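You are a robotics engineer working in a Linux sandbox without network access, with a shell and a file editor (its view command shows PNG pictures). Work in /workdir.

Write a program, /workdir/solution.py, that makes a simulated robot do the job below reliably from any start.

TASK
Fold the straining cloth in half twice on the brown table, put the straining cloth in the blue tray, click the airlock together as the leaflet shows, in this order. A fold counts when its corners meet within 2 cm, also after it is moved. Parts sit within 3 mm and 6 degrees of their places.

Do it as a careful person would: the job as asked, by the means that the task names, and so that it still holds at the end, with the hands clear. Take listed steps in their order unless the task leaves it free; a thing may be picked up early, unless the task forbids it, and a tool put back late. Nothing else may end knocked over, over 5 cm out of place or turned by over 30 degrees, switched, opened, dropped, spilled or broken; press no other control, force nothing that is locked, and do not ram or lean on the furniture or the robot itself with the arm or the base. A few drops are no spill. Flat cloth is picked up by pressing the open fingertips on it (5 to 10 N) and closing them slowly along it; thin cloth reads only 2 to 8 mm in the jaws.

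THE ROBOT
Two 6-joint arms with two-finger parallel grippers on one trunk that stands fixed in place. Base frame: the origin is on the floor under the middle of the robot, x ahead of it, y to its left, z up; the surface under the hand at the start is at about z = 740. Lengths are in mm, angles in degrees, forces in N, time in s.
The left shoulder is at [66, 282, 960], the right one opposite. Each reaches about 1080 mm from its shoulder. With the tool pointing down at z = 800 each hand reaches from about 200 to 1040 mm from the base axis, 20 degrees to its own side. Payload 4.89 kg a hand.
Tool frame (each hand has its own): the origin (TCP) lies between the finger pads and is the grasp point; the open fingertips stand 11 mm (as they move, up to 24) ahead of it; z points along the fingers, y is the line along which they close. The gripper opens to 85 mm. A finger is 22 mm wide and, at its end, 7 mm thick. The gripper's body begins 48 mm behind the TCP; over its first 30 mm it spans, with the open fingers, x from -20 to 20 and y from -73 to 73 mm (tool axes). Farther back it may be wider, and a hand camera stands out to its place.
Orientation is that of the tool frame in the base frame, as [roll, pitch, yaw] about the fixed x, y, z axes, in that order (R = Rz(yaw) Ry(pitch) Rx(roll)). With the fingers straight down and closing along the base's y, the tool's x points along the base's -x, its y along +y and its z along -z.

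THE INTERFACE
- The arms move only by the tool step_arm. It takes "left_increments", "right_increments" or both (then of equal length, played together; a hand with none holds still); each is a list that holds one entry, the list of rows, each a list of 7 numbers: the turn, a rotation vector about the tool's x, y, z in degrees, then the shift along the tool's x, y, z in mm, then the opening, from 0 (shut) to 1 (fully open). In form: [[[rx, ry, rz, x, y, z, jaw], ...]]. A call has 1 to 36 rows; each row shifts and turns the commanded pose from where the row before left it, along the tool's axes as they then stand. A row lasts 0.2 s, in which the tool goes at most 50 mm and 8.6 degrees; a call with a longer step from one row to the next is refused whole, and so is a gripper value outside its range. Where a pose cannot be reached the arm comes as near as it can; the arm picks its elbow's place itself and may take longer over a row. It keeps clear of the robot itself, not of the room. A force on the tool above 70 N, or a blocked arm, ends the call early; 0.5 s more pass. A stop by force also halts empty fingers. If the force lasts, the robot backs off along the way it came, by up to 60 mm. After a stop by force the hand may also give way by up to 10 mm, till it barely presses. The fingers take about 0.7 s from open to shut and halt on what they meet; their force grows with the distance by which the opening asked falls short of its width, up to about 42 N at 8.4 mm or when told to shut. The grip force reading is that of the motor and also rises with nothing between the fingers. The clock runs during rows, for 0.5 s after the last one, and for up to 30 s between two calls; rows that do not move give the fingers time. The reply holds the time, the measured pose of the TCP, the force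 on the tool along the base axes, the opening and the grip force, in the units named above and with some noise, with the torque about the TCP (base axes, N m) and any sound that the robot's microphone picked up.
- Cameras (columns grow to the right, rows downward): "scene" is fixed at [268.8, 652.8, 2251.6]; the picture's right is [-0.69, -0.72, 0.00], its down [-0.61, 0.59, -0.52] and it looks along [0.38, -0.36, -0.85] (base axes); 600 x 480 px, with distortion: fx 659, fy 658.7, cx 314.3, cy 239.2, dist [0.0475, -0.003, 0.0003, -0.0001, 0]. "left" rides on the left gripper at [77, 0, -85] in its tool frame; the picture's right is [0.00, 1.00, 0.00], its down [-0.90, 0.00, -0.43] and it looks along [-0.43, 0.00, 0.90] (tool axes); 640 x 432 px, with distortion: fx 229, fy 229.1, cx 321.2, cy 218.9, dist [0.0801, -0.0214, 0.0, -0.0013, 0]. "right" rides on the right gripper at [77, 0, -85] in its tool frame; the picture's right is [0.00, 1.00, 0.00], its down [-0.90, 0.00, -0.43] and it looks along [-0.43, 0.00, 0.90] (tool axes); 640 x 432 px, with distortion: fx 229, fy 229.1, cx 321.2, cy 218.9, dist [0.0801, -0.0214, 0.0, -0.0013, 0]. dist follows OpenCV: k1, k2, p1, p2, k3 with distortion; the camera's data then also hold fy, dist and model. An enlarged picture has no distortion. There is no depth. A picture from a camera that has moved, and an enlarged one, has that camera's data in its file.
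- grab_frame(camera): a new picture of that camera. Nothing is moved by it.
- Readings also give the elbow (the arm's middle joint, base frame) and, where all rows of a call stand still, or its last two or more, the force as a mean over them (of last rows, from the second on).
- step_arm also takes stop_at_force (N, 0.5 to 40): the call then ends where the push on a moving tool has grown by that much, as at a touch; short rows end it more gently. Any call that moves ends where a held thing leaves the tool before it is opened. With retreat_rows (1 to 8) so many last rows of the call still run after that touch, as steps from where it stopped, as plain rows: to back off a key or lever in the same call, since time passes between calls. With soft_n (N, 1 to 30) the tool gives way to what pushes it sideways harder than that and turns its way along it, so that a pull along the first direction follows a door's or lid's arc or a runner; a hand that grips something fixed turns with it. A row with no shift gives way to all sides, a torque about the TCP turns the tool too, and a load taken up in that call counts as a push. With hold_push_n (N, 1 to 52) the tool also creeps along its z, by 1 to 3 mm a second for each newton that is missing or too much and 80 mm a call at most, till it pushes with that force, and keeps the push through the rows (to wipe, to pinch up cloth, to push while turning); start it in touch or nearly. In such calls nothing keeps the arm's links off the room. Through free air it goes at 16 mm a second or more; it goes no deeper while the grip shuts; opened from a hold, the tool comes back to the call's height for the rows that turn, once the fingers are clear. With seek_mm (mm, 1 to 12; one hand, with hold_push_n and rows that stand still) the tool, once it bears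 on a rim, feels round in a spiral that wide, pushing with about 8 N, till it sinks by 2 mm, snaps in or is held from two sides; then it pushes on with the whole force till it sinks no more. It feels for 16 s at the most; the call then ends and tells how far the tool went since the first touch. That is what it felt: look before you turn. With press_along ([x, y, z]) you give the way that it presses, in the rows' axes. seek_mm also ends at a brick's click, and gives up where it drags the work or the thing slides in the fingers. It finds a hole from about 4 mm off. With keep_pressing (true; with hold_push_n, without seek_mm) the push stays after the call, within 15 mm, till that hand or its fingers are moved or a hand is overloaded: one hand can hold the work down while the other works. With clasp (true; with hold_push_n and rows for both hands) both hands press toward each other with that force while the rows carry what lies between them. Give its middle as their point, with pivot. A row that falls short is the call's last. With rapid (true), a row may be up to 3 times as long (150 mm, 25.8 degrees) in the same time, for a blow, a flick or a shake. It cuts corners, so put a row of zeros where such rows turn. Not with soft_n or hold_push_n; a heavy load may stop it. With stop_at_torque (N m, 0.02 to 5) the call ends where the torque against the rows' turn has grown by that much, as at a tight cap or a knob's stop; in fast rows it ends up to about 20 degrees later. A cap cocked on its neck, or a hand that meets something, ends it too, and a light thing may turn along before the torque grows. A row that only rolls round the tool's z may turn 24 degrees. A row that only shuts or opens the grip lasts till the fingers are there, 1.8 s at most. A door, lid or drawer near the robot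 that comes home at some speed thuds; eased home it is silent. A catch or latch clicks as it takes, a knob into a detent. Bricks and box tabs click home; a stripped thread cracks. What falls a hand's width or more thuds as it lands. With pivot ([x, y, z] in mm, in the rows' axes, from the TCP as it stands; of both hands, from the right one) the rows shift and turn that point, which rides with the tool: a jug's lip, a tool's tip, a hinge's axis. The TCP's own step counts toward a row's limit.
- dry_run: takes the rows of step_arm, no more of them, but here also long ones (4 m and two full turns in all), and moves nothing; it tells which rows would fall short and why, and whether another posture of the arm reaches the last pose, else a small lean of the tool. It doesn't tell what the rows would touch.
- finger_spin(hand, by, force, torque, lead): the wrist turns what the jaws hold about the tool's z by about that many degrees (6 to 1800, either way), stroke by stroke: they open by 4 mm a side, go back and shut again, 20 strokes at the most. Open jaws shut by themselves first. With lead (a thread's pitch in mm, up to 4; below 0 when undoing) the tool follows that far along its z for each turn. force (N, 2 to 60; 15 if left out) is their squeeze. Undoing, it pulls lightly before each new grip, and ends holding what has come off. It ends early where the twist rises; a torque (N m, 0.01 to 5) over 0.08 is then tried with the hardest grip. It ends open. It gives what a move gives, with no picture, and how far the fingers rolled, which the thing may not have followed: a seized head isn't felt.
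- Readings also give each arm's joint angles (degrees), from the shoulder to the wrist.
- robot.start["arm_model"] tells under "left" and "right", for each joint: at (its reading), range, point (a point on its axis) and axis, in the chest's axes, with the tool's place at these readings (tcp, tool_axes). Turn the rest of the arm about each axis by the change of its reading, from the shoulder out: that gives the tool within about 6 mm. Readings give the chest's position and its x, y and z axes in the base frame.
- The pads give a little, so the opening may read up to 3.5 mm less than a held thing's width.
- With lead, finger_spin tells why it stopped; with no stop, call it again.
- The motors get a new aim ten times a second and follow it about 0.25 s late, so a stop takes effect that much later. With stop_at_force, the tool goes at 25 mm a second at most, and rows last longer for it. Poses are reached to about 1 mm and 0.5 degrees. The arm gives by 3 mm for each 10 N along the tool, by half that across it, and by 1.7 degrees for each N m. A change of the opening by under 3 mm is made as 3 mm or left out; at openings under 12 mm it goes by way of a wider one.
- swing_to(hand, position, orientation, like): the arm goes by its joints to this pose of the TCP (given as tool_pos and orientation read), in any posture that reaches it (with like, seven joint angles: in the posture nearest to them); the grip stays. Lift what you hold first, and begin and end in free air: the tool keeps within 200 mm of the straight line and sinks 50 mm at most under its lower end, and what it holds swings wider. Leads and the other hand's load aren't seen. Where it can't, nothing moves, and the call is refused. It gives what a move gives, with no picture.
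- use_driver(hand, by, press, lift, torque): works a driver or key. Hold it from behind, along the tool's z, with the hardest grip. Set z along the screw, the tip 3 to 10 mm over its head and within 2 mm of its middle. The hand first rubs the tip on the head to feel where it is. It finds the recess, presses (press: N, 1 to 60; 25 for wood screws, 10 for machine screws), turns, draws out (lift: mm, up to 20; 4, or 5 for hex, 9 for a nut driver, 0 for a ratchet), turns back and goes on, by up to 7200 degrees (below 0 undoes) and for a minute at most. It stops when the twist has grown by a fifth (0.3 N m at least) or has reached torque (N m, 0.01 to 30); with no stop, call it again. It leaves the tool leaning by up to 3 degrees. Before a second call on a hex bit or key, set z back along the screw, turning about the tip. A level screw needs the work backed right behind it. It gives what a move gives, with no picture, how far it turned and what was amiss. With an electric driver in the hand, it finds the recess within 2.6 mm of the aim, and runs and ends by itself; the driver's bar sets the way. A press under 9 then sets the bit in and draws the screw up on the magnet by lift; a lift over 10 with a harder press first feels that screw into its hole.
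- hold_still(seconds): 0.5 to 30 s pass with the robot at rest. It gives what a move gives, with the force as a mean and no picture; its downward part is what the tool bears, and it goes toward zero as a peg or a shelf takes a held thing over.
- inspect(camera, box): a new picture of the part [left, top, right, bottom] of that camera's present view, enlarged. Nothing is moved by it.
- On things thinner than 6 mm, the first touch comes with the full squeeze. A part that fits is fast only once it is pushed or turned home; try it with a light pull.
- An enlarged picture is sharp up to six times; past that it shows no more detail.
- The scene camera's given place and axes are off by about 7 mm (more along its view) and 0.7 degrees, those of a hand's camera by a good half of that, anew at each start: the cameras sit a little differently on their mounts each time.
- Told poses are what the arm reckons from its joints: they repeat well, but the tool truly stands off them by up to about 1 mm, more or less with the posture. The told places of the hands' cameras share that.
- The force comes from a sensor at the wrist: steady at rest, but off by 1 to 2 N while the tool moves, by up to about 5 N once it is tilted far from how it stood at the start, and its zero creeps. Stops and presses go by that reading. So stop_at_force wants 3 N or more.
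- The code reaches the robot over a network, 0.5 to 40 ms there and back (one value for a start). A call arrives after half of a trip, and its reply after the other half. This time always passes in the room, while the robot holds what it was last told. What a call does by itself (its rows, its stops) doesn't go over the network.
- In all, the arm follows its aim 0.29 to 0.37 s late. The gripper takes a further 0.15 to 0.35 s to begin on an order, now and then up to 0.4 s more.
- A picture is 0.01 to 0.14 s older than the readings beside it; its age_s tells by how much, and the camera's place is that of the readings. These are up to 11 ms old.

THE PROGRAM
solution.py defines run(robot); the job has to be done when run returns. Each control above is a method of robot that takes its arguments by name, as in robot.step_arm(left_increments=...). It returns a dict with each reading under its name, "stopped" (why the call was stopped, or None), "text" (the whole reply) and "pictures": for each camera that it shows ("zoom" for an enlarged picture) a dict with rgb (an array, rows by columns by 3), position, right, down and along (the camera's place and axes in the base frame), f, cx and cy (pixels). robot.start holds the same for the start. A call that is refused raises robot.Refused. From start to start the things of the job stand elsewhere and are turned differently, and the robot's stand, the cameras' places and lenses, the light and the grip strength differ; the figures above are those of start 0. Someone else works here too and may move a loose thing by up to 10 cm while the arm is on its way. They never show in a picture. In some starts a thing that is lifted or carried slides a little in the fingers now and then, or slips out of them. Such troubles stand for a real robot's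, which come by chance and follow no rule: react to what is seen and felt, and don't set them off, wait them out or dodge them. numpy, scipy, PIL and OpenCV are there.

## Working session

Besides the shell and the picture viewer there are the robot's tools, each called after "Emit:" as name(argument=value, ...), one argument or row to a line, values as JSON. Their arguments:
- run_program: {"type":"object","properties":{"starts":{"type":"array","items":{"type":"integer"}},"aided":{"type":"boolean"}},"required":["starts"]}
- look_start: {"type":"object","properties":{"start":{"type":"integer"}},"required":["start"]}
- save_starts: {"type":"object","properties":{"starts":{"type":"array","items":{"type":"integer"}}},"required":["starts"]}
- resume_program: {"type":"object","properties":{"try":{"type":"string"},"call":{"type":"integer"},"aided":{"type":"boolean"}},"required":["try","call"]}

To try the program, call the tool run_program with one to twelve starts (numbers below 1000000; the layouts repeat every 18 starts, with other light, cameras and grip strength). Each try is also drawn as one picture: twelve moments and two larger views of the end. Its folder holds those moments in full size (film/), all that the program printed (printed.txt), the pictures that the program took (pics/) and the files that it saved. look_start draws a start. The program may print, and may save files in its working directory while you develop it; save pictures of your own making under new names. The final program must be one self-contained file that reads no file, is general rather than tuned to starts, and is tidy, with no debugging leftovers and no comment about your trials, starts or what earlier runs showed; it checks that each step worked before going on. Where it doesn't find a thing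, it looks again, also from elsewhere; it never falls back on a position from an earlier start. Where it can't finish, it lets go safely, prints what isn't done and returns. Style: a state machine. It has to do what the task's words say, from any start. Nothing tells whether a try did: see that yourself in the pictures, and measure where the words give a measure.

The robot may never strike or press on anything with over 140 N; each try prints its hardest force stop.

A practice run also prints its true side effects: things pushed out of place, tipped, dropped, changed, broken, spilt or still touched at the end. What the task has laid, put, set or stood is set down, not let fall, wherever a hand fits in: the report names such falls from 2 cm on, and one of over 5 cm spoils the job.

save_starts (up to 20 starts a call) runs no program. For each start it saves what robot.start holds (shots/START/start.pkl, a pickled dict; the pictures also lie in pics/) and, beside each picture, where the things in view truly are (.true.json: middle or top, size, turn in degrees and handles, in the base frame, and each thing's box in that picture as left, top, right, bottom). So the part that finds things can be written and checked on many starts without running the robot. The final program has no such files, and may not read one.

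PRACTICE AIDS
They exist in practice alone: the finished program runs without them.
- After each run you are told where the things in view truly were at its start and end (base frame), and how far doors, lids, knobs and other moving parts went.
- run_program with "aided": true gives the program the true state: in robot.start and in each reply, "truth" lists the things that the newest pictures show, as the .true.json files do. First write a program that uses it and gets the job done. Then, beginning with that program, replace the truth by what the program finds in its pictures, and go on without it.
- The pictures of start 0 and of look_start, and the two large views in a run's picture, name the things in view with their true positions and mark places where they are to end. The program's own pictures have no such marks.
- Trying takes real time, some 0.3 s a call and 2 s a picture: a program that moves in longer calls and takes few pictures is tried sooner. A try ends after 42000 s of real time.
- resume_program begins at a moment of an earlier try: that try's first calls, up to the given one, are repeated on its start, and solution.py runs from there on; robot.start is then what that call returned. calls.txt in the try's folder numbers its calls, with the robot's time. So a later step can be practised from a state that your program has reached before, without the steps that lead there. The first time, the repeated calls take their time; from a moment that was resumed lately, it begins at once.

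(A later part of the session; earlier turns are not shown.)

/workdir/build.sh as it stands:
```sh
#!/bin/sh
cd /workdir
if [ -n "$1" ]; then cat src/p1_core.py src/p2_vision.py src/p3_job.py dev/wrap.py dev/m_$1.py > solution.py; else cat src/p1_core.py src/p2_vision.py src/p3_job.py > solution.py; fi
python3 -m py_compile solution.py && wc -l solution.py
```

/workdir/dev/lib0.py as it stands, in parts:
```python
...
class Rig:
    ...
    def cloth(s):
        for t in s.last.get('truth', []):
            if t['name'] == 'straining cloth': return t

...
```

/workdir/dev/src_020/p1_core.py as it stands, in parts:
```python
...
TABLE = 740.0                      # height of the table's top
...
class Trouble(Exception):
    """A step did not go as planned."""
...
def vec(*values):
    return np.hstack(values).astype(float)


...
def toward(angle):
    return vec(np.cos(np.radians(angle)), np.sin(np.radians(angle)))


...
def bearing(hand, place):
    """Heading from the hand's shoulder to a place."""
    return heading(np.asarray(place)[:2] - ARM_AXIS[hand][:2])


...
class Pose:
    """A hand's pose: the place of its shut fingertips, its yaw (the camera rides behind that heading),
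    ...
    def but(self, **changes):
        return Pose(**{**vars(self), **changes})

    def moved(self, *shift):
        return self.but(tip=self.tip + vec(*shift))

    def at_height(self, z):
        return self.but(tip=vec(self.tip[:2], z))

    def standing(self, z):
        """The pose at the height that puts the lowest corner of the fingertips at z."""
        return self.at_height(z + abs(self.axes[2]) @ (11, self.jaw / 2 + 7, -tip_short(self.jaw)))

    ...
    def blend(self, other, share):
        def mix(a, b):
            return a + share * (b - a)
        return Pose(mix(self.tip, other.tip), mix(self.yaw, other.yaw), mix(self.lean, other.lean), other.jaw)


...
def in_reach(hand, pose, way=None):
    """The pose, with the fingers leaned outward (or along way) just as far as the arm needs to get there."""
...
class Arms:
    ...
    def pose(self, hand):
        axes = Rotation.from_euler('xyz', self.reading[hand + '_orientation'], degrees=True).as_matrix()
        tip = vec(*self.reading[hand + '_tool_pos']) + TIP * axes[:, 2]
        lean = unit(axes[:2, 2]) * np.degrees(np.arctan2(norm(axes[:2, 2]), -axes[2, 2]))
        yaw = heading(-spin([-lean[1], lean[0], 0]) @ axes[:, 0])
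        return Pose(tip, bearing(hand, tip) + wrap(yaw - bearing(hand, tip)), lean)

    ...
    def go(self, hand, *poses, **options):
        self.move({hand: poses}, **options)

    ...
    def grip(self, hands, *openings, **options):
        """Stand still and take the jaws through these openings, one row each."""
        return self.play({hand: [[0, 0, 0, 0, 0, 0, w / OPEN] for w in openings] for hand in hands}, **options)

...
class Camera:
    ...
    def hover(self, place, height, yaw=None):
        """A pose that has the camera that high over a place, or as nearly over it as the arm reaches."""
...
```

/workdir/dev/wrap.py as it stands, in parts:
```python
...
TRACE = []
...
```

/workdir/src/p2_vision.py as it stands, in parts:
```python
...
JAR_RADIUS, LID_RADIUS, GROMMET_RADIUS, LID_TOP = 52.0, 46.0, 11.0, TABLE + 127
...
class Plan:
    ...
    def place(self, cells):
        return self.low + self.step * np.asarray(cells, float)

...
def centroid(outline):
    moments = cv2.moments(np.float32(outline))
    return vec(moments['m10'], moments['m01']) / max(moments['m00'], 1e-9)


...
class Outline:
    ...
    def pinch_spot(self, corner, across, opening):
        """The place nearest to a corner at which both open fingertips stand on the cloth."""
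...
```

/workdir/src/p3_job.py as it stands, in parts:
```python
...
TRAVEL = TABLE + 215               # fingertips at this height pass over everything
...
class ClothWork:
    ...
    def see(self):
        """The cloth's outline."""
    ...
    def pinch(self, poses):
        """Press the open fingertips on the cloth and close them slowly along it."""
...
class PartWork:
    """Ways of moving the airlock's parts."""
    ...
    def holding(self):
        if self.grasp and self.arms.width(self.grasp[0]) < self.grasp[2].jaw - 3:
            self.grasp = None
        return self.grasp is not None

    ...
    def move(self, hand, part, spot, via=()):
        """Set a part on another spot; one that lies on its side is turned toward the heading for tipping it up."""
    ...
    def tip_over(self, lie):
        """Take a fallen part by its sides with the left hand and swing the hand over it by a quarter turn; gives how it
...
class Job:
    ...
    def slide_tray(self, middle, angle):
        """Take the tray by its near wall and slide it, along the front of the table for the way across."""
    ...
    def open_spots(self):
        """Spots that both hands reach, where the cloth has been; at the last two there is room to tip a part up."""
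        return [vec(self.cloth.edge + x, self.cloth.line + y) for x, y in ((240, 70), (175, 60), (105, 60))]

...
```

```bash
cd /workdir && cat > dev/m_drop.py <<'EOF'
START = int(os.getcwd().split('start')[-1].split('_')[0])
DONE = set()
CASES = {0: ('flip', 'bell', 2), 1: ('flip', 'cap', 2), 2: ('flip', 'cap', 1), 3: ('seat_part', 'chamber', 0.5), 4: ('seat_part', 'chamber', 1.0), 5: ('seat_part', 'chamber', 0.15),
         6: ('park_parts', 'bell', 0.2), 7: ('seat_part', 'bell', 1.0), 8: ('seat_part', 'cap', 0.7), 9: ('park_parts', 'cap', 0.5), 10: ('hand_over', 'bell', 0.4), 11: ('seat_part', 'cap', 1.0)}
CASE = CASES[START % 12]
def drop(parts, goal, share):
    arms = parts.arms; hand, part, taken = parts.grasp; DONE.add('drop'); TRACE.append(f'DROP{CASE}')
    p = arms.pose(hand); p = p.blend(goal.but(jaw=None), share); p = in_reach(hand, p.but(lean=p.lean + 33 * toward(bearing(hand, p.tip) + 75 * (-1) ** (START // 2))))
    arms.go(hand, p, step=30); arms.grip([hand], taken.jaw + 14); arms.grip([hand], *[taken.jaw - 5.5] * 8)
    raise Trouble('dropped')
_bring = PartWork.bring
def bring(self, *poses):
    if 'drop' not in DONE and self.grasp[1].part.name == CASE[1] and (STATE[0] == CASE[0] or STATE[0] == 'hand_over' and CASE[0] == 'park_parts'): drop(self, poses[0].moved(0, 0, 40), CASE[2])
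    return _bring(self, *poses)
PartWork.bring = bring
_fl = find_lie
def find_lie(*a):
    lie = _fl(*a)
    return lie._replace(pointing=lie.pointing + 180) if lie and lie.tilt == 90 and START % 12 == 5 and 'upended' not in DONE else lie
_pl = PartWork.locate
def locate(self, hand, part):
    lie = _pl(self, hand, part)
    if lie.tilt and (not TRACE or TRACE[-1] != f'{part.name}{lie.tilt}'): TRACE.append(f'{part.name}{lie.tilt}')
    return lie
PartWork.locate = locate
def detour(job, name):
    if name == 'assess_cloth':
        o = job.cloth.see(); arms = job.arms; e = job.cloth.edge
        job.cloth.pinch({'right': Pose(vec(o.pinch_spot(centroid(o.points), toward(90), 40), 0), 0, jaw=40).standing(TABLE + 6)})
        p = arms.pose('right'); arms.go('right', p.at_height(TABLE + 300), Pose((e + 128, -488, TABLE + 300)), step=30); arms.grip(['right'], *[0] * 12)
        arms.go('right', Pose((e + 128, -488, TABLE + 50)), step=15); arms.grip(['right'], 50); arms.go('right', Pose((e + 128, -488, TABLE + 150)))
        job.slide_tray(vec(e + 128, job.cloth.line - 209), 0)
        return job.hand_over
    if name == 'take_part' and CASE[:2] == ('flip', job.loose[0].name) and 'drop' not in DONE:
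        DONE.add('drop'); TRACE.append(f'FLIP{CASE}'); part = job.loose[0]
        job.parts.move('left', part, job.open_spots()[2]); lie = job.parts.locate('left', part)._replace(tilt=180)
        for _ in range(CASE[2]): lie = job.parts.tip_over(lie)
    if name == 'seat_part' and START % 12 == 5 and 'drop' in DONE and 'upended' not in DONE and job.parts.holding():
        DONE.add('upended'); taken = job.parts.grasp[2]
        job.parts.bring(taken.but(lean=30 * toward(taken.yaw)).at_height(TABLE + 24)); return job.take_part
    if name == 'seat_part' and 'drop' not in DONE and CASE[:2] == (name, job.loose[0].name):
        arms = job.arms; arms.go('left', in_reach('left', arms.pose('left').at_height(TRAVEL + 18)))
        with suppress(Trouble): drop(job.parts, job.bench.camera['left'].hover(vec(job.bench.place['jar'], LID_TOP), 215), CASE[2])
    return False
EOF
./build.sh drop
```

```text
1693 solution.py
```

Emit:
run_program(
  starts=[336,337,338,339,340,341,342,343,344,345,346,347],
  aided=true,
)

```text
start 336: the program ran to its end; ended at 854 s after 518 calls; force stops 1, the hardest at 76 N; side effects: none; picture: runs/021_start336/film.png
truly, at the start (base frame, mm): straining cloth middle [805.0, -14.0, 760.0], its own corners [[813.0, 72.0, 741.0], [895.0, 36.0, 754.0], [722.0, -89.0, 741.0], [772.0, 51.0, 749.0]], 26% lying open; brown table top [918.0, -25.0, 740.0], turned -90.0 degrees; tray top [764.0, -309.0, 744.0], turned -82.0 degrees; starter jar middle [868.0, 297.0, 804.0], turned -76.0 degrees; airlock bell middle [903.0, -92.0, 756.0], turned 20.0 degrees; airlock chamber middle [732.0, 254.0, 781.0], turned 9.0 degrees; airlock cap middle [958.0, -268.0, 748.0], turned 12.0 degrees; drying block middle [732.0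, 254.0, 752.0], turned -81.0 degrees; blue tray middle [764.0, -309.0, 751.0], turned -82.0 degrees
truly, at the end (base frame, mm): straining cloth middle [774.0, -331.0, 766.0], its own corners [[721.0, -300.0, 745.0], [846.0, -315.0, 746.0], [707.0, -340.0, 745.0], [708.0, -265.0, 745.0]], 18% lying open; brown table top [918.0, -25.0, 740.0], turned -90.0 degrees; tray top [764.0, -307.0, 744.0], turned -81.0 degrees; starter jar middle [868.0, 299.0, 804.0], turned -76.0 degrees; airlock bell middle [868.0, 298.0, 906.0], turned 53.0 degrees; airlock chamber middle [868.0, 299.0, 886.0], turned 20.0 degrees; airlock cap middle [868.0, 299.0, 921.0], turned 140.0 degrees; drying block middle [732.0, 254.0, 752.0], turned -81.0 degrees; blue tray middle [764.0, -307.0, 751.0], turned -81.0 degrees
hand_over: the right hand stopped short of [832.   0. 782.]: stopped in row 19 (right hand): the held thing left the tool; the commanded pose is now the measured one
hand_over: the cap is not where it was
hand_over: the bell has been moved
seat_part: the left hand stopped short of [925. 290. 973.]: stopped in row 10 (left hand): the held thing left the tool; the commanded pose is now the measured one
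take_part: the cap is not where it was
not done: folding the cloth twice, laying it in the tray
retu[146] FLIP('flip', 'bell', 2) bell180 cap180 rt=2985

start 337: the program ran to its end; ended at 779 s after 482 calls; force stops 0; side effects: none; picture: runs/021_start337/film.png
truly, at the start (base frame, mm): straining cloth middle [805.0, -14.0, 760.0], its own corners [[813.0, 72.0, 741.0], [895.0, 36.0, 754.0], [722.0, -89.0, 741.0], [772.0, 51.0, 749.0]], 26% lying open; brown table top [918.0, -25.0, 740.0], turned -90.0 degrees; tray top [780.0, -293.0, 744.0], turned -100.0 degrees; starter jar middle [899.0, 303.0, 804.0], turned -75.0 degrees; airlock bell middle [876.0, -87.0, 756.0], turned 4.0 degrees; airlock chamber middle [671.0, 156.0, 781.0], turned -34.0 degrees; airlock cap middle [954.0, -296.0, 748.0], turned -22.0 degrees; drying block middle [671.0, 156.0, 752.0], turned -124.0 degrees; blue tray middle [780.0, -293.0, 751.0], turned -100.0 degrees
truly, at the end (base frame, mm): straining cloth middle [792.0, -292.0, 763.0], its own corners [[767.0, -219.0, 745.0], [878.0, -305.0, 745.0], [728.0, -320.0, 746.0], [762.0, -223.0, 777.0]], 21% lying open; brown table top [918.0, -25.0, 740.0], turned -90.0 degrees; tray top [780.0, -293.0, 744.0], turned -100.0 degrees; starter jar middle [899.0, 303.0, 804.0], turned -75.0 degrees; airlock bell middle [897.0, 303.0, 906.0], turned -158.0 degrees; airlock chamber middle [899.0, 303.0, 886.0], turned -18.0 degrees; airlock cap middle [899.0, 303.0, 921.0], turned -8.0 degrees; drying block middle [671.0, 156.0, 752.0], turned -124.0 degrees; blue tray middle [780.0, -293.0, 751.0], turned -100.0 degrees
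hand_over: the right hand stopped short of [834.  -2. 781.]: stopped in row 11 (right hand): the held thing left the tool; the commanded pose is now the measured one
hand_over: the cap is not where it was
hand_over: the cap has been moved
hand_over: the right hand stopped short of [768. -12. 787.]: stopped in row 23 (right hand): the held thing left the tool; the commanded pose is now the measured one
hand_over: the bell is not where it was
not done: folding the cloth twice, laying it in the tray
bell90 retu[150] bell90 FLIP('flip', 'cap', 2) cap180 rt=2599

start 338: the program ran to its end; ended at 540 s after 342 calls; force stops 0; side effects: none; picture: runs/021_start338/film.png
truly, at the start (base frame, mm): straining cloth middle [805.0, -14.0, 760.0], its own corners [[813.0, 72.0, 741.0], [895.0, 36.0, 754.0], [722.0, -89.0, 741.0], [772.0, 51.0, 749.0]], 26% lying open; brown table top [918.0, -25.0, 740.0], turned -90.0 degrees; tray top [742.0, -318.0, 744.0], turned -93.0 degrees; starter jar middle [903.0, 182.0, 804.0], turned -76.0 degrees; airlock bell middle [883.0, -114.0, 756.0], turned 34.0 degrees; airlock chamber middle [745.0, 277.0, 781.0], turned 4.0 degrees; airlock cap middle [1069.0, -167.0, 748.0], turned 8.0 degrees; drying block middle [745.0, 277.0, 752.0], turned -86.0 degrees; blue tray middle [742.0, -318.0, 751.0], turned -93.0 degrees
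truly, at the end (base frame, mm): straining cloth middle [742.0, -342.0, 768.0], its own corners [[738.0, -308.0, 748.0], [795.0, -313.0, 744.0], [685.0, -347.0, 745.0], [710.0, -300.0, 770.0]], 18% lying open; brown table top [918.0, -25.0, 740.0], turned -90.0 degrees; tray top [742.0, -315.0, 744.0], turned -92.0 degrees; starter jar middle [903.0, 182.0, 804.0], turned -76.0 degrees; airlock bell middle [903.0, 182.0, 906.0], turned 57.0 degrees; airlock chamber middle [903.0, 182.0, 886.0], turned 1.0 degrees; airlock cap middle [903.0, 182.0, 921.0], turned -138.0 degrees; drying block middle [745.0, 277.0, 752.0], turned -86.0 degrees; blue tray middle [742.0, -315.0, 751.0], turned -92.0 degrees
not done: folding the cloth twice, laying it in the tray
retu[114] FLIP('flip', 'cap', 1) cap90 rt=1899

start 339: the program ran to its end; ended at 524 s after 329 calls; force stops 0; side effects: none; picture: runs/021_start339/film.png
truly, at the start (base frame, mm): straining cloth middle [805.0, -14.0, 760.0], its own corners [[813.0, 72.0, 741.0], [895.0, 36.0, 754.0], [722.0, -89.0, 741.0], [772.0, 51.0, 749.0]], 26% lying open; brown table top [918.0, -25.0, 740.0], turned -90.0 degrees; tray top [799.0, -272.0, 744.0], turned -90.0 degrees; starter jar middle [900.0, 303.0, 804.0], turned -82.0 degrees; airlock bell middle [987.0, -86.0, 756.0], turned 35.0 degrees; airlock chamber middle [723.0, 222.0, 781.0], turned -5.0 degrees; airlock cap middle [978.0, -311.0, 748.0], turned -24.0 degrees; drying block middle [723.0, 222.0, 752.0], turned -95.0 degrees; blue tray middle [799.0, -272.0, 751.0], turned -90.0 degrees
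truly, at the end (base frame, mm): straining cloth middle [812.0, -269.0, 767.0], its own corners [[834.0, -209.0, 745.0], [875.0, -274.0, 747.0], [776.0, -285.0, 745.0], [721.0, -198.0, 745.0]], 24% lying open; brown table top [918.0, -25.0, 740.0], turned -90.0 degrees; tray top [800.0, -271.0, 744.0], turned -90.0 degrees; starter jar middle [900.0, 303.0, 804.0], turned -82.0 degrees; airlock bell middle [900.0, 302.0, 906.0], turned 74.0 degrees; airlock chamber middle [900.0, 303.0, 886.0], turned -37.0 degrees; airlock cap middle [900.0, 303.0, 921.0], turned 18.0 degrees; drying block middle [723.0, 222.0, 752.0], turned -95.0 degrees; blue tray middle [800.0, -271.0, 751.0], turned -90.0 degrees
hand_over: the bell has been moved
take_part: the block is not where it was
not done: folding the cloth twice, laying it in the tray
retu[169] DROP('seat_part', 'chamber', 0.5) chamber90 rt=1850

start 340: the program ran to its end; ended at 1006 s after 718 calls; force stops 0; side effects: none; picture: runs/021_start340/film.png
truly, at the start (base frame, mm): straining cloth middle [805.0, -14.0, 760.0], its own corners [[813.0, 72.0, 741.0], [895.0, 36.0, 754.0], [722.0, -89.0, 741.0], [772.0, 51.0, 749.0]], 26% lying open; brown table top [918.0, -25.0, 740.0], turned -90.0 degrees; tray top [744.0, -329.0, 744.0], turned -88.0 degrees; starter jar middle [946.0, 267.0, 804.0], turned -103.0 degrees; airlock bell middle [859.0, -102.0, 756.0], turned -24.0 degrees; airlock chamber middle [694.0, 209.0, 781.0], turned 34.0 degrees; airlock cap middle [958.0, -281.0, 748.0], turned -11.0 degrees; drying block middle [694.0, 209.0, 752.0], turned -56.0 degrees; blue tray middle [744.0, -329.0, 751.0], turned -88.0 degrees
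truly, at the end (base frame, mm): straining cloth middle [758.0, -338.0, 766.0], its own corners [[782.0, -301.0, 745.0], [801.0, -362.0, 748.0], [716.0, -341.0, 745.0], [677.0, -276.0, 745.0]], 22% lying open; brown table top [918.0, -25.0, 740.0], turned -90.0 degrees; tray top [745.0, -330.0, 744.0], turned -88.0 degrees; starter jar middle [946.0, 267.0, 804.0], turned -103.0 degrees; airlock bell middle [769.0, -6.0, 756.0], turned -53.0 degrees; airlock chamber middle [899.0, 483.0, 757.0], turned 20.0 degrees; airlock cap middle [832.0, 1.0, 748.0], turned -7.0 degrees; drying block middle [694.0, 209.0, 752.0], turned -56.0 degrees; blue tray middle [745.0, -330.0, 751.0], turned -88.0 degrees
hand_over: the right hand stopped short of [833.   0. 782.]: stopped in row 14 (right hand): the held thing left the tool; the commanded pose is now the measured one
hand_over: the cap is not where it was
take_part: the chamber is not on the table
take_part: the chamber is not on the table
take_part: the chamber is not on the table
take_part: the chamber is not on the table
take_part: the chamber is not on the table
take_part: the chamber is not on the table
take_part: the chamber is not on the table
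take_part: the chamber is not on the table
take_part: the chamber is not on the table
take_part: the chamber is not on the table
take_part: the chamber is not on the table
giving up: press_part has been tried too often
not done: folding the cloth twice, laying it in the tray, clicking the airlock together
retu[151] DROP('seat_part', 'chamber', 1.0) rt=3326

start 341: the program ran to its end; ended at 1023 s after 783 calls; force stops 0; side effects: none; picture: runs/021_start341/film.png
truly, at the start (base frame, mm): straining cloth middle [805.0, -14.0, 760.0], its own corners [[813.0, 72.0, 741.0], [895.0, 36.0, 754.0], [722.0, -89.0, 741.0], [772.0, 51.0, 749.0]], 26% lying open; brown table top [918.0, -25.0, 740.0], turned -90.0 degrees; tray top [799.0, -301.0, 744.0], turned -91.0 degrees; starter jar middle [882.0, 235.0, 804.0], turned -110.0 degrees; airlock bell middle [999.0, -103.0, 756.0], turned 25.0 degrees; airlock chamber middle [663.0, 174.0, 781.0], turned -28.0 degrees; airlock cap middle [962.0, -300.0, 748.0], turned -25.0 degrees; drying block middle [663.0, 174.0, 752.0], turned -118.0 degrees; blue tray middle [799.0, -301.0, 751.0], turned -91.0 degrees
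truly, at the end (base frame, mm): straining cloth middle [809.0, -312.0, 763.0], its own corners [[765.0, -221.0, 749.0], [883.0, -303.0, 745.0], [788.0, -301.0, 746.0], [792.0, -266.0, 745.0]], 23% lying open; brown table top [918.0, -25.0, 740.0], turned -90.0 degrees; tray top [798.0, -299.0, 744.0], turned -91.0 degrees; starter jar middle [882.0, 235.0, 804.0], turned -110.0 degrees; airlock bell middle [767.0, -10.0, 756.0], turned 31.0 degrees; airlock chamber middle [967.0, 504.0, 757.0], turned -18.0 degrees; airlock cap middle [833.0, 0.0, 748.0], turned -4.0 degrees; drying block middle [663.0, 174.0, 752.0], turned -118.0 degrees; blue tray middle [798.0, -299.0, 751.0], turned -91.0 degrees
take_part: the chamber is not on the table
take_part: the chamber is not on the table
take_part: the chamber is not on the table
take_part: the chamber is not on the table
take_part: the chamber is not on the table
take_part: the chamber is not on the table
take_part: the chamber is not on the table
take_part: the chamber is not on the table
take_part: the chamber is not on the table
take_part: the chamber is not on the table
take_part: the chamber is not on the table
giving up: press_part has been tried too often
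not done: folding the cloth twice, laying it in the tray, clicking the airlock together
retu[143] DROP('seat_part', 'chamber', 0.15) rt=3394

start 342: the program ran to its end; ended at 506 s after 321 calls; force stops 0; side effects: none; picture: runs/021_start342/film.png
truly, at the start (base frame, mm): straining cloth middle [805.0, -14.0, 760.0], its own corners [[813.0, 72.0, 741.0], [895.0, 36.0, 754.0], [722.0, -89.0, 741.0], [772.0, 51.0, 749.0]], 26% lying open; brown table top [918.0, -25.0, 740.0], turned -90.0 degrees; tray top [795.0, -273.0, 744.0], turned -88.0 degrees; starter jar middle [919.0, 266.0, 804.0], turned -61.0 degrees; airlock bell middle [883.0, -92.0, 756.0], turned -7.0 degrees; airlock chamber middle [798.0, 217.0, 781.0], turned 5.0 degrees; airlock cap middle [969.0, -310.0, 748.0], turned 26.0 degrees; blue tray middle [795.0, -273.0, 751.0], turned -88.0 degrees; drying block middle [798.0, 217.0, 752.0], turned -85.0 degrees
truly, at the end (base frame, mm): straining cloth middle [803.0, -279.0, 766.0], its own corners [[829.0, -192.0, 745.0], [874.0, -327.0, 745.0], [750.0, -267.0, 745.0], [778.0, -209.0, 745.0]], 19% lying open; brown table top [918.0, -25.0, 740.0], turned -90.0 degrees; tray top [794.0, -272.0, 744.0], turned -88.0 degrees; starter jar middle [919.0, 266.0, 804.0], turned -61.0 degrees; airlock bell middle [919.0, 267.0, 906.0], turned -141.0 degrees; airlock chamber middle [919.0, 266.0, 886.0], turned 10.0 degrees; airlock cap middle [919.0, 266.0, 921.0], turned 66.0 degrees; drying block middle [798.0, 217.0, 752.0], turned -85.0 degrees; blue tray middle [794.0, -272.0, 751.0], turned -88.0 degrees
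park_parts: dropped
park_parts: the bell is not where it was
not done: folding the cloth twice, laying it in the tray
DROP('park_parts', 'bell', 0.2) bell180 retu[153] bell180 rt=1884

start 343: the program ran to its end; ended at 977 s after 681 calls; force stops 0; side effects: none; picture: runs/021_start343/film.png
truly, at the start (base frame, mm): straining cloth middle [805.0, -14.0, 760.0], its own corners [[813.0, 72.0, 741.0], [895.0, 36.0, 754.0], [722.0, -89.0, 741.0], [772.0, 51.0, 749.0]], 26% lying open; brown table top [918.0, -25.0, 740.0], turned -90.0 degrees; tray top [732.0, -316.0, 744.0], turned -87.0 degrees; starter jar middle [867.0, 297.0, 804.0], turned -54.0 degrees; airlock bell middle [882.0, -201.0, 756.0], turned -2.0 degrees; airlock chamber middle [809.0, 147.0, 781.0], turned 20.0 degrees; airlock cap middle [969.0, -294.0, 748.0], turned -33.0 degrees; drying block middle [809.0, 147.0, 752.0], turned -70.0 degrees; blue tray middle [732.0, -316.0, 751.0], turned -87.0 degrees
truly, at the end (base frame, mm): straining cloth middle [745.0, -336.0, 767.0], its own corners [[762.0, -249.0, 745.0], [804.0, -372.0, 746.0], [690.0, -317.0, 745.0], [660.0, -253.0, 745.0]], 20% lying open; brown table top [918.0, -25.0, 740.0], turned -90.0 degrees; tray top [732.0, -314.0, 744.0], turned -86.0 degrees; starter jar middle [867.0, 297.0, 804.0], turned -54.0 degrees; airlock bell middle [991.0, 279.0, 750.0], turned 104.0 degrees; airlock chamber middle [867.0, 297.0, 886.0], turned 32.0 degrees; airlock cap middle [833.0, -9.0, 748.0], turned -1.0 degrees; blue tray middle [732.0, -314.0, 751.0], turned -86.0 degrees; drying block middle [809.0, 147.0, 752.0], turned -70.0 degrees
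take_part: the bell is not on the table
take_part: the bell is not on the table
take_part: the bell is not on the table
take_part: the bell is not on the table
take_part: the bell is not on the table
take_part: the bell is not on the table
take_part: the bell is not on the table
take_part: the bell is not on the table
take_part: the bell is not on the table
take_part: the bell is not on the table
giving up: press_part has been tried too often
not done: folding the cloth twice, laying it in the tray, clicking the airlock together
retu[187] DROP('seat_part', 'bell', 1.0) rt=3656

start 344: the program ran to its end; ended at 723 s after 456 calls; force stops 0; side effects: none; picture: runs/021_start344/film.png
truly, at the start (base frame, mm): straining cloth middle [805.0, -14.0, 760.0], its own corners [[813.0, 72.0, 741.0], [895.0, 36.0, 754.0], [722.0, -89.0, 741.0], [772.0, 51.0, 749.0]], 26% lying open; brown table top [918.0, -25.0, 740.0], turned -90.0 degrees; tray top [769.0, -320.0, 744.0], turned -83.0 degrees; starter jar middle [935.0, 277.0, 804.0], turned -71.0 degrees; airlock bell middle [957.0, -250.0, 756.0], turned 38.0 degrees; airlock chamber middle [742.0, 295.0, 781.0], turned -11.0 degrees; airlock cap middle [984.0, -310.0, 748.0], turned -1.0 degrees; blue tray middle [769.0, -320.0, 751.0], turned -83.0 degrees; drying block middle [742.0, 295.0, 752.0], turned -101.0 degrees
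truly, at the end (base frame, mm): straining cloth middle [772.0, -317.0, 767.0], its own corners [[757.0, -279.0, 745.0], [815.0, -322.0, 744.0], [744.0, -336.0, 745.0], [726.0, -252.0, 775.0]], 19% lying open; brown table top [918.0, -25.0, 740.0], turned -90.0 degrees; tray top [769.0, -317.0, 744.0], turned -83.0 degrees; starter jar middle [935.0, 277.0, 804.0], turned -71.0 degrees; airlock bell middle [935.0, 278.0, 906.0], turned -99.0 degrees; airlock chamber middle [935.0, 277.0, 886.0], turned -9.0 degrees; airlock cap middle [935.0, 277.0, 921.0], turned 50.0 degrees; drying block middle [742.0, 295.0, 752.0], turned -101.0 degrees; blue tray middle [769.0, -317.0, 751.0], turned -83.0 degrees
park_parts: the right hand stopped short of [ 905. -555.  787.]: stopped in row 12 (right hand): the held thing left the tool; the commanded pose is now the measured one
park_parts: the bell is not where it was
stand_up: the bell has slipped from the fingers
not done: folding the cloth twice, laying it in the tray
bell90 retu[117] bell90 DROP('seat_part', 'cap', 0.7) cap180 rt=2464

start 345: the program ran to its end; ended at 390 s after 242 calls; force stops 0; side effects: none; picture: runs/021_start345/film.png
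truly, at the start (base frame, mm): straining cloth middle [805.0, -14.0, 760.0], its own corners [[813.0, 72.0, 741.0], [895.0, 36.0, 754.0], [722.0, -89.0, 741.0], [772.0, 51.0, 749.0]], 26% lying open; brown table top [918.0, -25.0, 740.0], turned -90.0 degrees; tray top [736.0, -326.0, 744.0], turned -95.0 degrees; starter jar middle [934.0, 195.0, 804.0], turned -89.0 degrees; airlock bell middle [1020.0, -190.0, 756.0], turned -14.0 degrees; airlock chamber middle [663.0, 226.0, 781.0], turned 34.0 degrees; airlock cap middle [933.0, -301.0, 748.0], turned 9.0 degrees; blue tray middle [736.0, -326.0, 751.0], turned -95.0 degrees; drying block middle [663.0, 226.0, 752.0], turned -56.0 degrees
truly, at the end (base frame, mm): straining cloth middle [751.0, -317.0, 766.0], its own corners [[779.0, -277.0, 745.0], [771.0, -324.0, 744.0], [693.0, -338.0, 745.0], [695.0, -310.0, 745.0]], 19% lying open; brown table top [918.0, -25.0, 740.0], turned -90.0 degrees; tray top [736.0, -324.0, 744.0], turned -94.0 degrees; starter jar middle [934.0, 195.0, 804.0], turned -89.0 degrees; airlock bell middle [936.0, 196.0, 906.0], turned 14.0 degrees; airlock chamber middle [934.0, 195.0, 886.0], turned 39.0 degrees; airlock cap middle [934.0, 195.0, 921.0], turned -6.0 degrees; drying block middle [663.0, 226.0, 752.0], turned -56.0 degrees; blue tray middle [736.0, -324.0, 751.0], turned -94.0 degrees
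hand_over: dropped
not done: folding the cloth twice, laying it in the tray
DROP('park_parts', 'cap', 0.5) retu[105] rt=1394

start 346: the program ran to its end; ended at 518 s after 317 calls; force stops 0; side effects: none; picture: runs/021_start346/film.png
truly, at the start (base frame, mm): straining cloth middle [805.0, -14.0, 760.0], its own corners [[813.0, 72.0, 741.0], [895.0, 36.0, 754.0], [722.0, -89.0, 741.0], [772.0, 51.0, 749.0]], 26% lying open; brown table top [918.0, -25.0, 740.0], turned -90.0 degrees; tray top [791.0, -305.0, 744.0], turned -90.0 degrees; starter jar middle [933.0, 280.0, 804.0], turned -114.0 degrees; airlock bell middle [1075.0, -145.0, 756.0], turned -6.0 degrees; airlock chamber middle [729.0, 138.0, 781.0], turned 11.0 degrees; airlock cap middle [975.0, -296.0, 748.0], turned 13.0 degrees; drying block middle [729.0, 138.0, 752.0], turned -79.0 degrees; blue tray middle [791.0, -305.0, 751.0], turned -90.0 degrees
truly, at the end (base frame, mm): straining cloth middle [791.0, -324.0, 766.0], its own corners [[789.0, -237.0, 745.0], [868.0, -323.0, 746.0], [732.0, -325.0, 746.0], [748.0, -243.0, 745.0]], 21% lying open; brown table top [918.0, -25.0, 740.0], turned -90.0 degrees; tray top [790.0, -305.0, 744.0], turned -90.0 degrees; starter jar middle [933.0, 280.0, 804.0], turned -114.0 degrees; airlock bell middle [931.0, 279.0, 906.0], turned -98.0 degrees; airlock chamber middle [933.0, 280.0, 886.0], turned 23.0 degrees; airlock cap middle [933.0, 280.0, 921.0], turned 51.0 degrees; blue tray middle [790.0, -305.0, 751.0], turned -90.0 degrees; drying block middle [729.0, 138.0, 752.0], turned -79.0 degrees
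hand_over: the cap has been moved
hand_over: dropped
not done: folding the cloth twice, laying it in the tray
DROP('hand_over', 'bell', 0.4) bell180 retu[137] bell180 rt=1896

start 347: the program ran to its end; ended at 668 s after 403 calls; force stops 0; side effects: none; picture: runs/021_start347/film.png
truly, at the start (base frame, mm): straining cloth middle [805.0, -14.0, 760.0], its own corners [[813.0, 72.0, 741.0], [895.0, 36.0, 754.0], [722.0, -89.0, 741.0], [772.0, 51.0, 749.0]], 26% lying open; brown table top [918.0, -25.0, 740.0], turned -90.0 degrees; tray top [759.0, -331.0, 744.0], turned -70.0 degrees; starter jar middle [856.0, 265.0, 804.0], turned -120.0 degrees; airlock bell middle [921.0, -99.0, 756.0], turned -39.0 degrees; airlock chamber middle [713.0, 221.0, 781.0], turned -25.0 degrees; airlock cap middle [963.0, -319.0, 748.0], turned -17.0 degrees; drying block middle [713.0, 221.0, 752.0], turned -115.0 degrees
truly, at the end (base frame, mm): straining cloth middle [771.0, -334.0, 768.0], its own corners [[692.0, -318.0, 745.0], [795.0, -320.0, 745.0], [730.0, -358.0, 745.0], [698.0, -317.0, 745.0]], 16% lying open; brown table top [918.0, -25.0, 740.0], turned -90.0 degrees; tray top [759.0, -328.0, 744.0], turned -71.0 degrees; starter jar middle [856.0, 265.0, 804.0], turned -120.0 degrees; airlock bell middle [857.0, 264.0, 906.0], turned 79.0 degrees; airlock chamber middle [856.0, 265.0, 886.0], turned -19.0 degrees; airlock cap middle [856.0, 265.0, 921.0], turned -133.0 degrees; drying block middle [713.0, 221.0, 752.0], turned -115.0 degrees; blue tray middle [759.0, -328.0, 751.0], turned -71.0 degrees
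hand_over: the right hand stopped short of [768. -10. 787.]: stopped in row 23 (right hand): the held thing left the tool; the commanded pose is now the measured one
hand_over: the bell is not where it was
not done: folding the cloth twice, laying it in the tray
retu[103] bell90 DROP('seat_part', 'cap', 1.0) cap180 rt=2274
```

```bash
cd /workdir; grep -n -B14 -A14 "force" runs/021_start336/log.txt | grep -v shot | cut -c1-200 | head -70; grep -h "tip_over\|draw_out" runs/021_*/log.txt | cut -c1-120
```

```text
174-  touch True t435 l(870,296,901.9) w33.2
175-  grip ['left'] 28 t437 l(870,296,901.8) w33.2 F[-1, 0, 10]
176-  press 9 t437 l(870,296,901.8) w33.2 F[-1, 0, 10]
177-      ! the left tool went since the first touch: [-2.4, 1.9, -17.1] stopped in row 6 (left hand): it sank and bears again, or is held from two sides; the commanded pose is now the measured one
178-  grip ['left'] 28 t444 l(868,298,884.8) w32.9
179-  press 12 t444
180-  grip ['left'] 50 t446 l(868,298,883.9) w50.4
181-== press_part c265 rt1660 t447 l(868,298,929.3) w50.4
182-  grip ['left'] 20 t449 l(869,297,949.0) w20.3
183-  touch True t452 l(869,297,921.6) w20.3
184-  grip ['left'] 20 t454 l(870,296,920.9) w20.3 F[-3, 0, 21]
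185-  press 20 t454 l(870,296,920.9) w20.3 F[-3, 0, 21]
186-  grip ['left'] 20 t456 l(871,296,920.6) w20.6 F[-3, 0, 30]
187-  press 30 t456 l(871,296,920.6) w20.6 F[-3, 0, 30]
188:      ! heard: snap stopped in row 7 (left hand): the force on the tool passed its limit at 76 N (the readings are from after the stop); the commanded pose is now the mea
189-  grip ['left'] 20 t460 l(869,293,909.3) w21.3 F[-4, -2, 2]
190-  press 40 t460 l(869,293,909.3) w21.3 F[-4, -2, 2]
191-  touch True t464 l(870,297,920.3) w19.6
192-== take_part c274 rt1721 t465 l(869,296,953.0) w19.6
194-  locate bell [767.0, -11.0] off [1.0, -1.0] t469 l(823,-44,893.2) w19.6
196-  locate bell lie [766.9, -10.8] tilt 0 to -125 true [[766.0, -10.0, 756.0], 0] t472 l(824,-46,880.7) w19.6
197-  plan_grip yaw -31 lean 0 jaw 20 t472
199-  filled 1.00
200-  touch False t478 l(767,-11,746.5) w42.3
201-  grip ['left'] 14 t479 l(767,-11,746.5) w20.3
202-  take  t481 l(766,-11,786.3) w20.3
  tip_over  t514
  tip_over  t534
  tip_over  t568
  tip_over  t588
  tip_over  t792
  tip_over  t813
  tip_over  t561
  tip_over  t658
  tip_over  t680
  tip_over  t714
  tip_over  t735
  tip_over  t400
  tip_over  t500
  tip_over  t406 l(701,-9,791.4) w32.8 F[4, 1, -3]
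  tip_over  t404
  tip_over  t423
  tip_over  t497
  tip_over  t660
  tip_over  t680
  tip_over  t409
  tip_over  t429
  tip_over  t441
  tip_over  t604
  tip_over  t624
```

```bash
cd /workdir && sed -n 156,176p runs/021_start336/log.txt | cut -c1-160; grep -h "calibrate\|disagree" runs/021_start336/log.txt; for d in runs/021_* runs/020_* runs/019_*; do echo -n "${d:5:3}/${d: -3} "; grep -h "locate jar" $d/log.txt | sed 's/.*off \(\[[^]]*\]\).*/\1/' | tr -d ' ' | tr '\n' ' '; grep -c "first touch" $d/log.txt; done; grep -l "passed its limit" runs/*/log.txt
```

```text
  touch False t402 r(608,-286,752.2) w25.5
  grip ['right'] 0 t403 r(608,-286,752.1) w2.8
  grip ['right'] 16 t407 r(652,-326,752.0) w16.1
   shot 059
  locate_tray [763.7, -306.9] 8.7 true [(None, -81.0), ([764.0, -307.0, 751.0], -81.0)] t414 r(765,-258,1104.5) w16.1
== take_part c246 rt1535 t414
   shot 060
  locate block [733.1, 252.9] off [1.1, -1.1] t419 l(802,232,946.7) w85.0 r(641,-399,989.5) w16.1
  locate chamber lie [733.1, 252.9] tilt 0 to -125 true [[732.0, 254.0, 781.0], 0] t419
  plan_grip yaw -14 lean 0 jaw 34 t419
   shot 061
  filled 1.00
  touch False t425 l(733,253,781.1) w56.3
  grip ['left'] 28 t426 l(733,254,781.2) w33.6
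  take  t428 l(733,253,821.8) w33.6
== seat_part c256 rt1576 t428
   shot 062
  locate jar [869.1, 296.5] off [1.1, -0.5] t432 l(925,288,973.5) w33.2
  touch True t435 l(870,296,901.9) w33.2
  grip ['left'] 28 t437 l(870,296,901.8) w33.2 F[-1, 0, 10]
  press 9 t437 l(870,296,901.8) w33.2 F[-1, 0, 10]
  disagreement 0.29
  calibrate [1.66, -0.53, -5.75, -0.15, 0.28, 0.23] t26 l(881,371,947.8) w85.0 r(640,-400,989.7) w85.0
  disagreement 0.12
  calibrate [1.85, -0.59, 1.19, 0.03, 0.21, 0.05] t61 l(640,329,990.3) w85.0 r(955,-347,898.4) w85.0
021/336 [1.3,-0.3] [1.1,-0.5] [1.0,-1.0] [1.0,-1.2] 1
021/337 [0.3,0.7] [0.3,0.7] [-0.4,0.4] [-0.4,0.3] 0
021/338 [1.1,0.9] [1.2,1.0] [0.2,1.2] [0.5,1.2] 0
021/339 [0.6,-1.1] [0.4,-1.2] [-0.1,-1.0] [-0.1,-1.2] 1
021/340 [-1.6,1.0] 0
021/341 [-0.7,-0.2] 0
021/342 [0.3,-0.0] [0.3,-0.1] [-0.7,0.2] [-0.5,0.2] 0
021/343 [0.5,-0.1] [0.6,-0.2] 0
021/344 [1.7,-0.1] [1.5,0.1] [0.3,0.4] [0.2,0.4] 0
021/345 [1.3,-0.2] [1.2,-0.2] [0.2,-0.0] [0.2,-0.2] 0
021/346 [0.3,-1.1] [0.2,-1.2] [-1.4,-1.0] [-1.1,-0.9] 0
021/347 [-0.8,-0.3] [-0.9,-0.4] [-1.2,-0.3] [-1.0,-0.4] 0
020/324 [-1.1,-0.6] 0
020/325 [0.8,-0.7] [0.8,-0.5] [0.4,-0.7] [0.4,-0.8] 0
020/326 [-0.1,-1.2] 0
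020/327 [-0.5,-1.5] 0
020/328 [-0.1,-1.6] [-0.2,-2.0] [-1.9,-0.5] [-1.7,-0.6] 1
020/329 [0.5,-0.7] [0.6,-0.4] [0.3,-0.2] 0
020/330 [-1.6,0.8] [-1.6,0.8] [-1.9,0.8] [-1.8,1.0] 0
020/331 [0.1,-0.3] [0.2,-0.4] [0.1,-0.1] [0.1,-0.2] 0
020/332 [-1.2,1.1] 0
020/333 [1.1,-0.4] [0.9,-0.2] 0
020/334 [-1.1,-1.2] [-0.9,-1.1] [-2.6,-0.8] [-2.6,-0.7] 0
020/335 [0.1,-0.4] 0
019/306 [-0.3,1.3] [-0.2,0.6] [-0.6,0.7] [-0.7,0.8] 0
019/307 [-0.9,-1.0] [-0.9,-0.9] [-1.3,-1.2] [-1.5,-1.3] 0
019/308 [1.0,0.0] [1.0,-0.2] [-0.1,-0.1] [-0.2,0.0] 0
019/309 [0.7,0.4] [0.6,0.3] 1
019/310 [-0.7,-0.2] [-0.5,-0.5] [-2.0,0.1] [-1.9,0.2] 0
019/311 [0.0,0.5] 0
019/312 [1.3,0.7] [1.1,0.7] [0.7,0.9] [0.6,0.6] 0
019/313 [-0.9,-0.9] [-0.9,-1.0] [-1.1,-1.1] [-1.2,-1.2] 0
019/314 [-1.7,-0.4] [-1.4,-0.5] [-2.2,-0.1] [-2.3,0.1] 0
019/315 [1.4,0.4] [1.3,0.7] [1.4,0.6] [1.5,0.6] 1
019/316 [-0.1,-0.7] [0.4,-0.8] 0
019/317 [0.8,0.3] [0.7,0.3] [0.2,0.4] [0.3,0.5] 0
runs/007_start114/log.txt
runs/007_start186/log.txt
runs/007_start42/log.txt
runs/021_start336/log.txt
```

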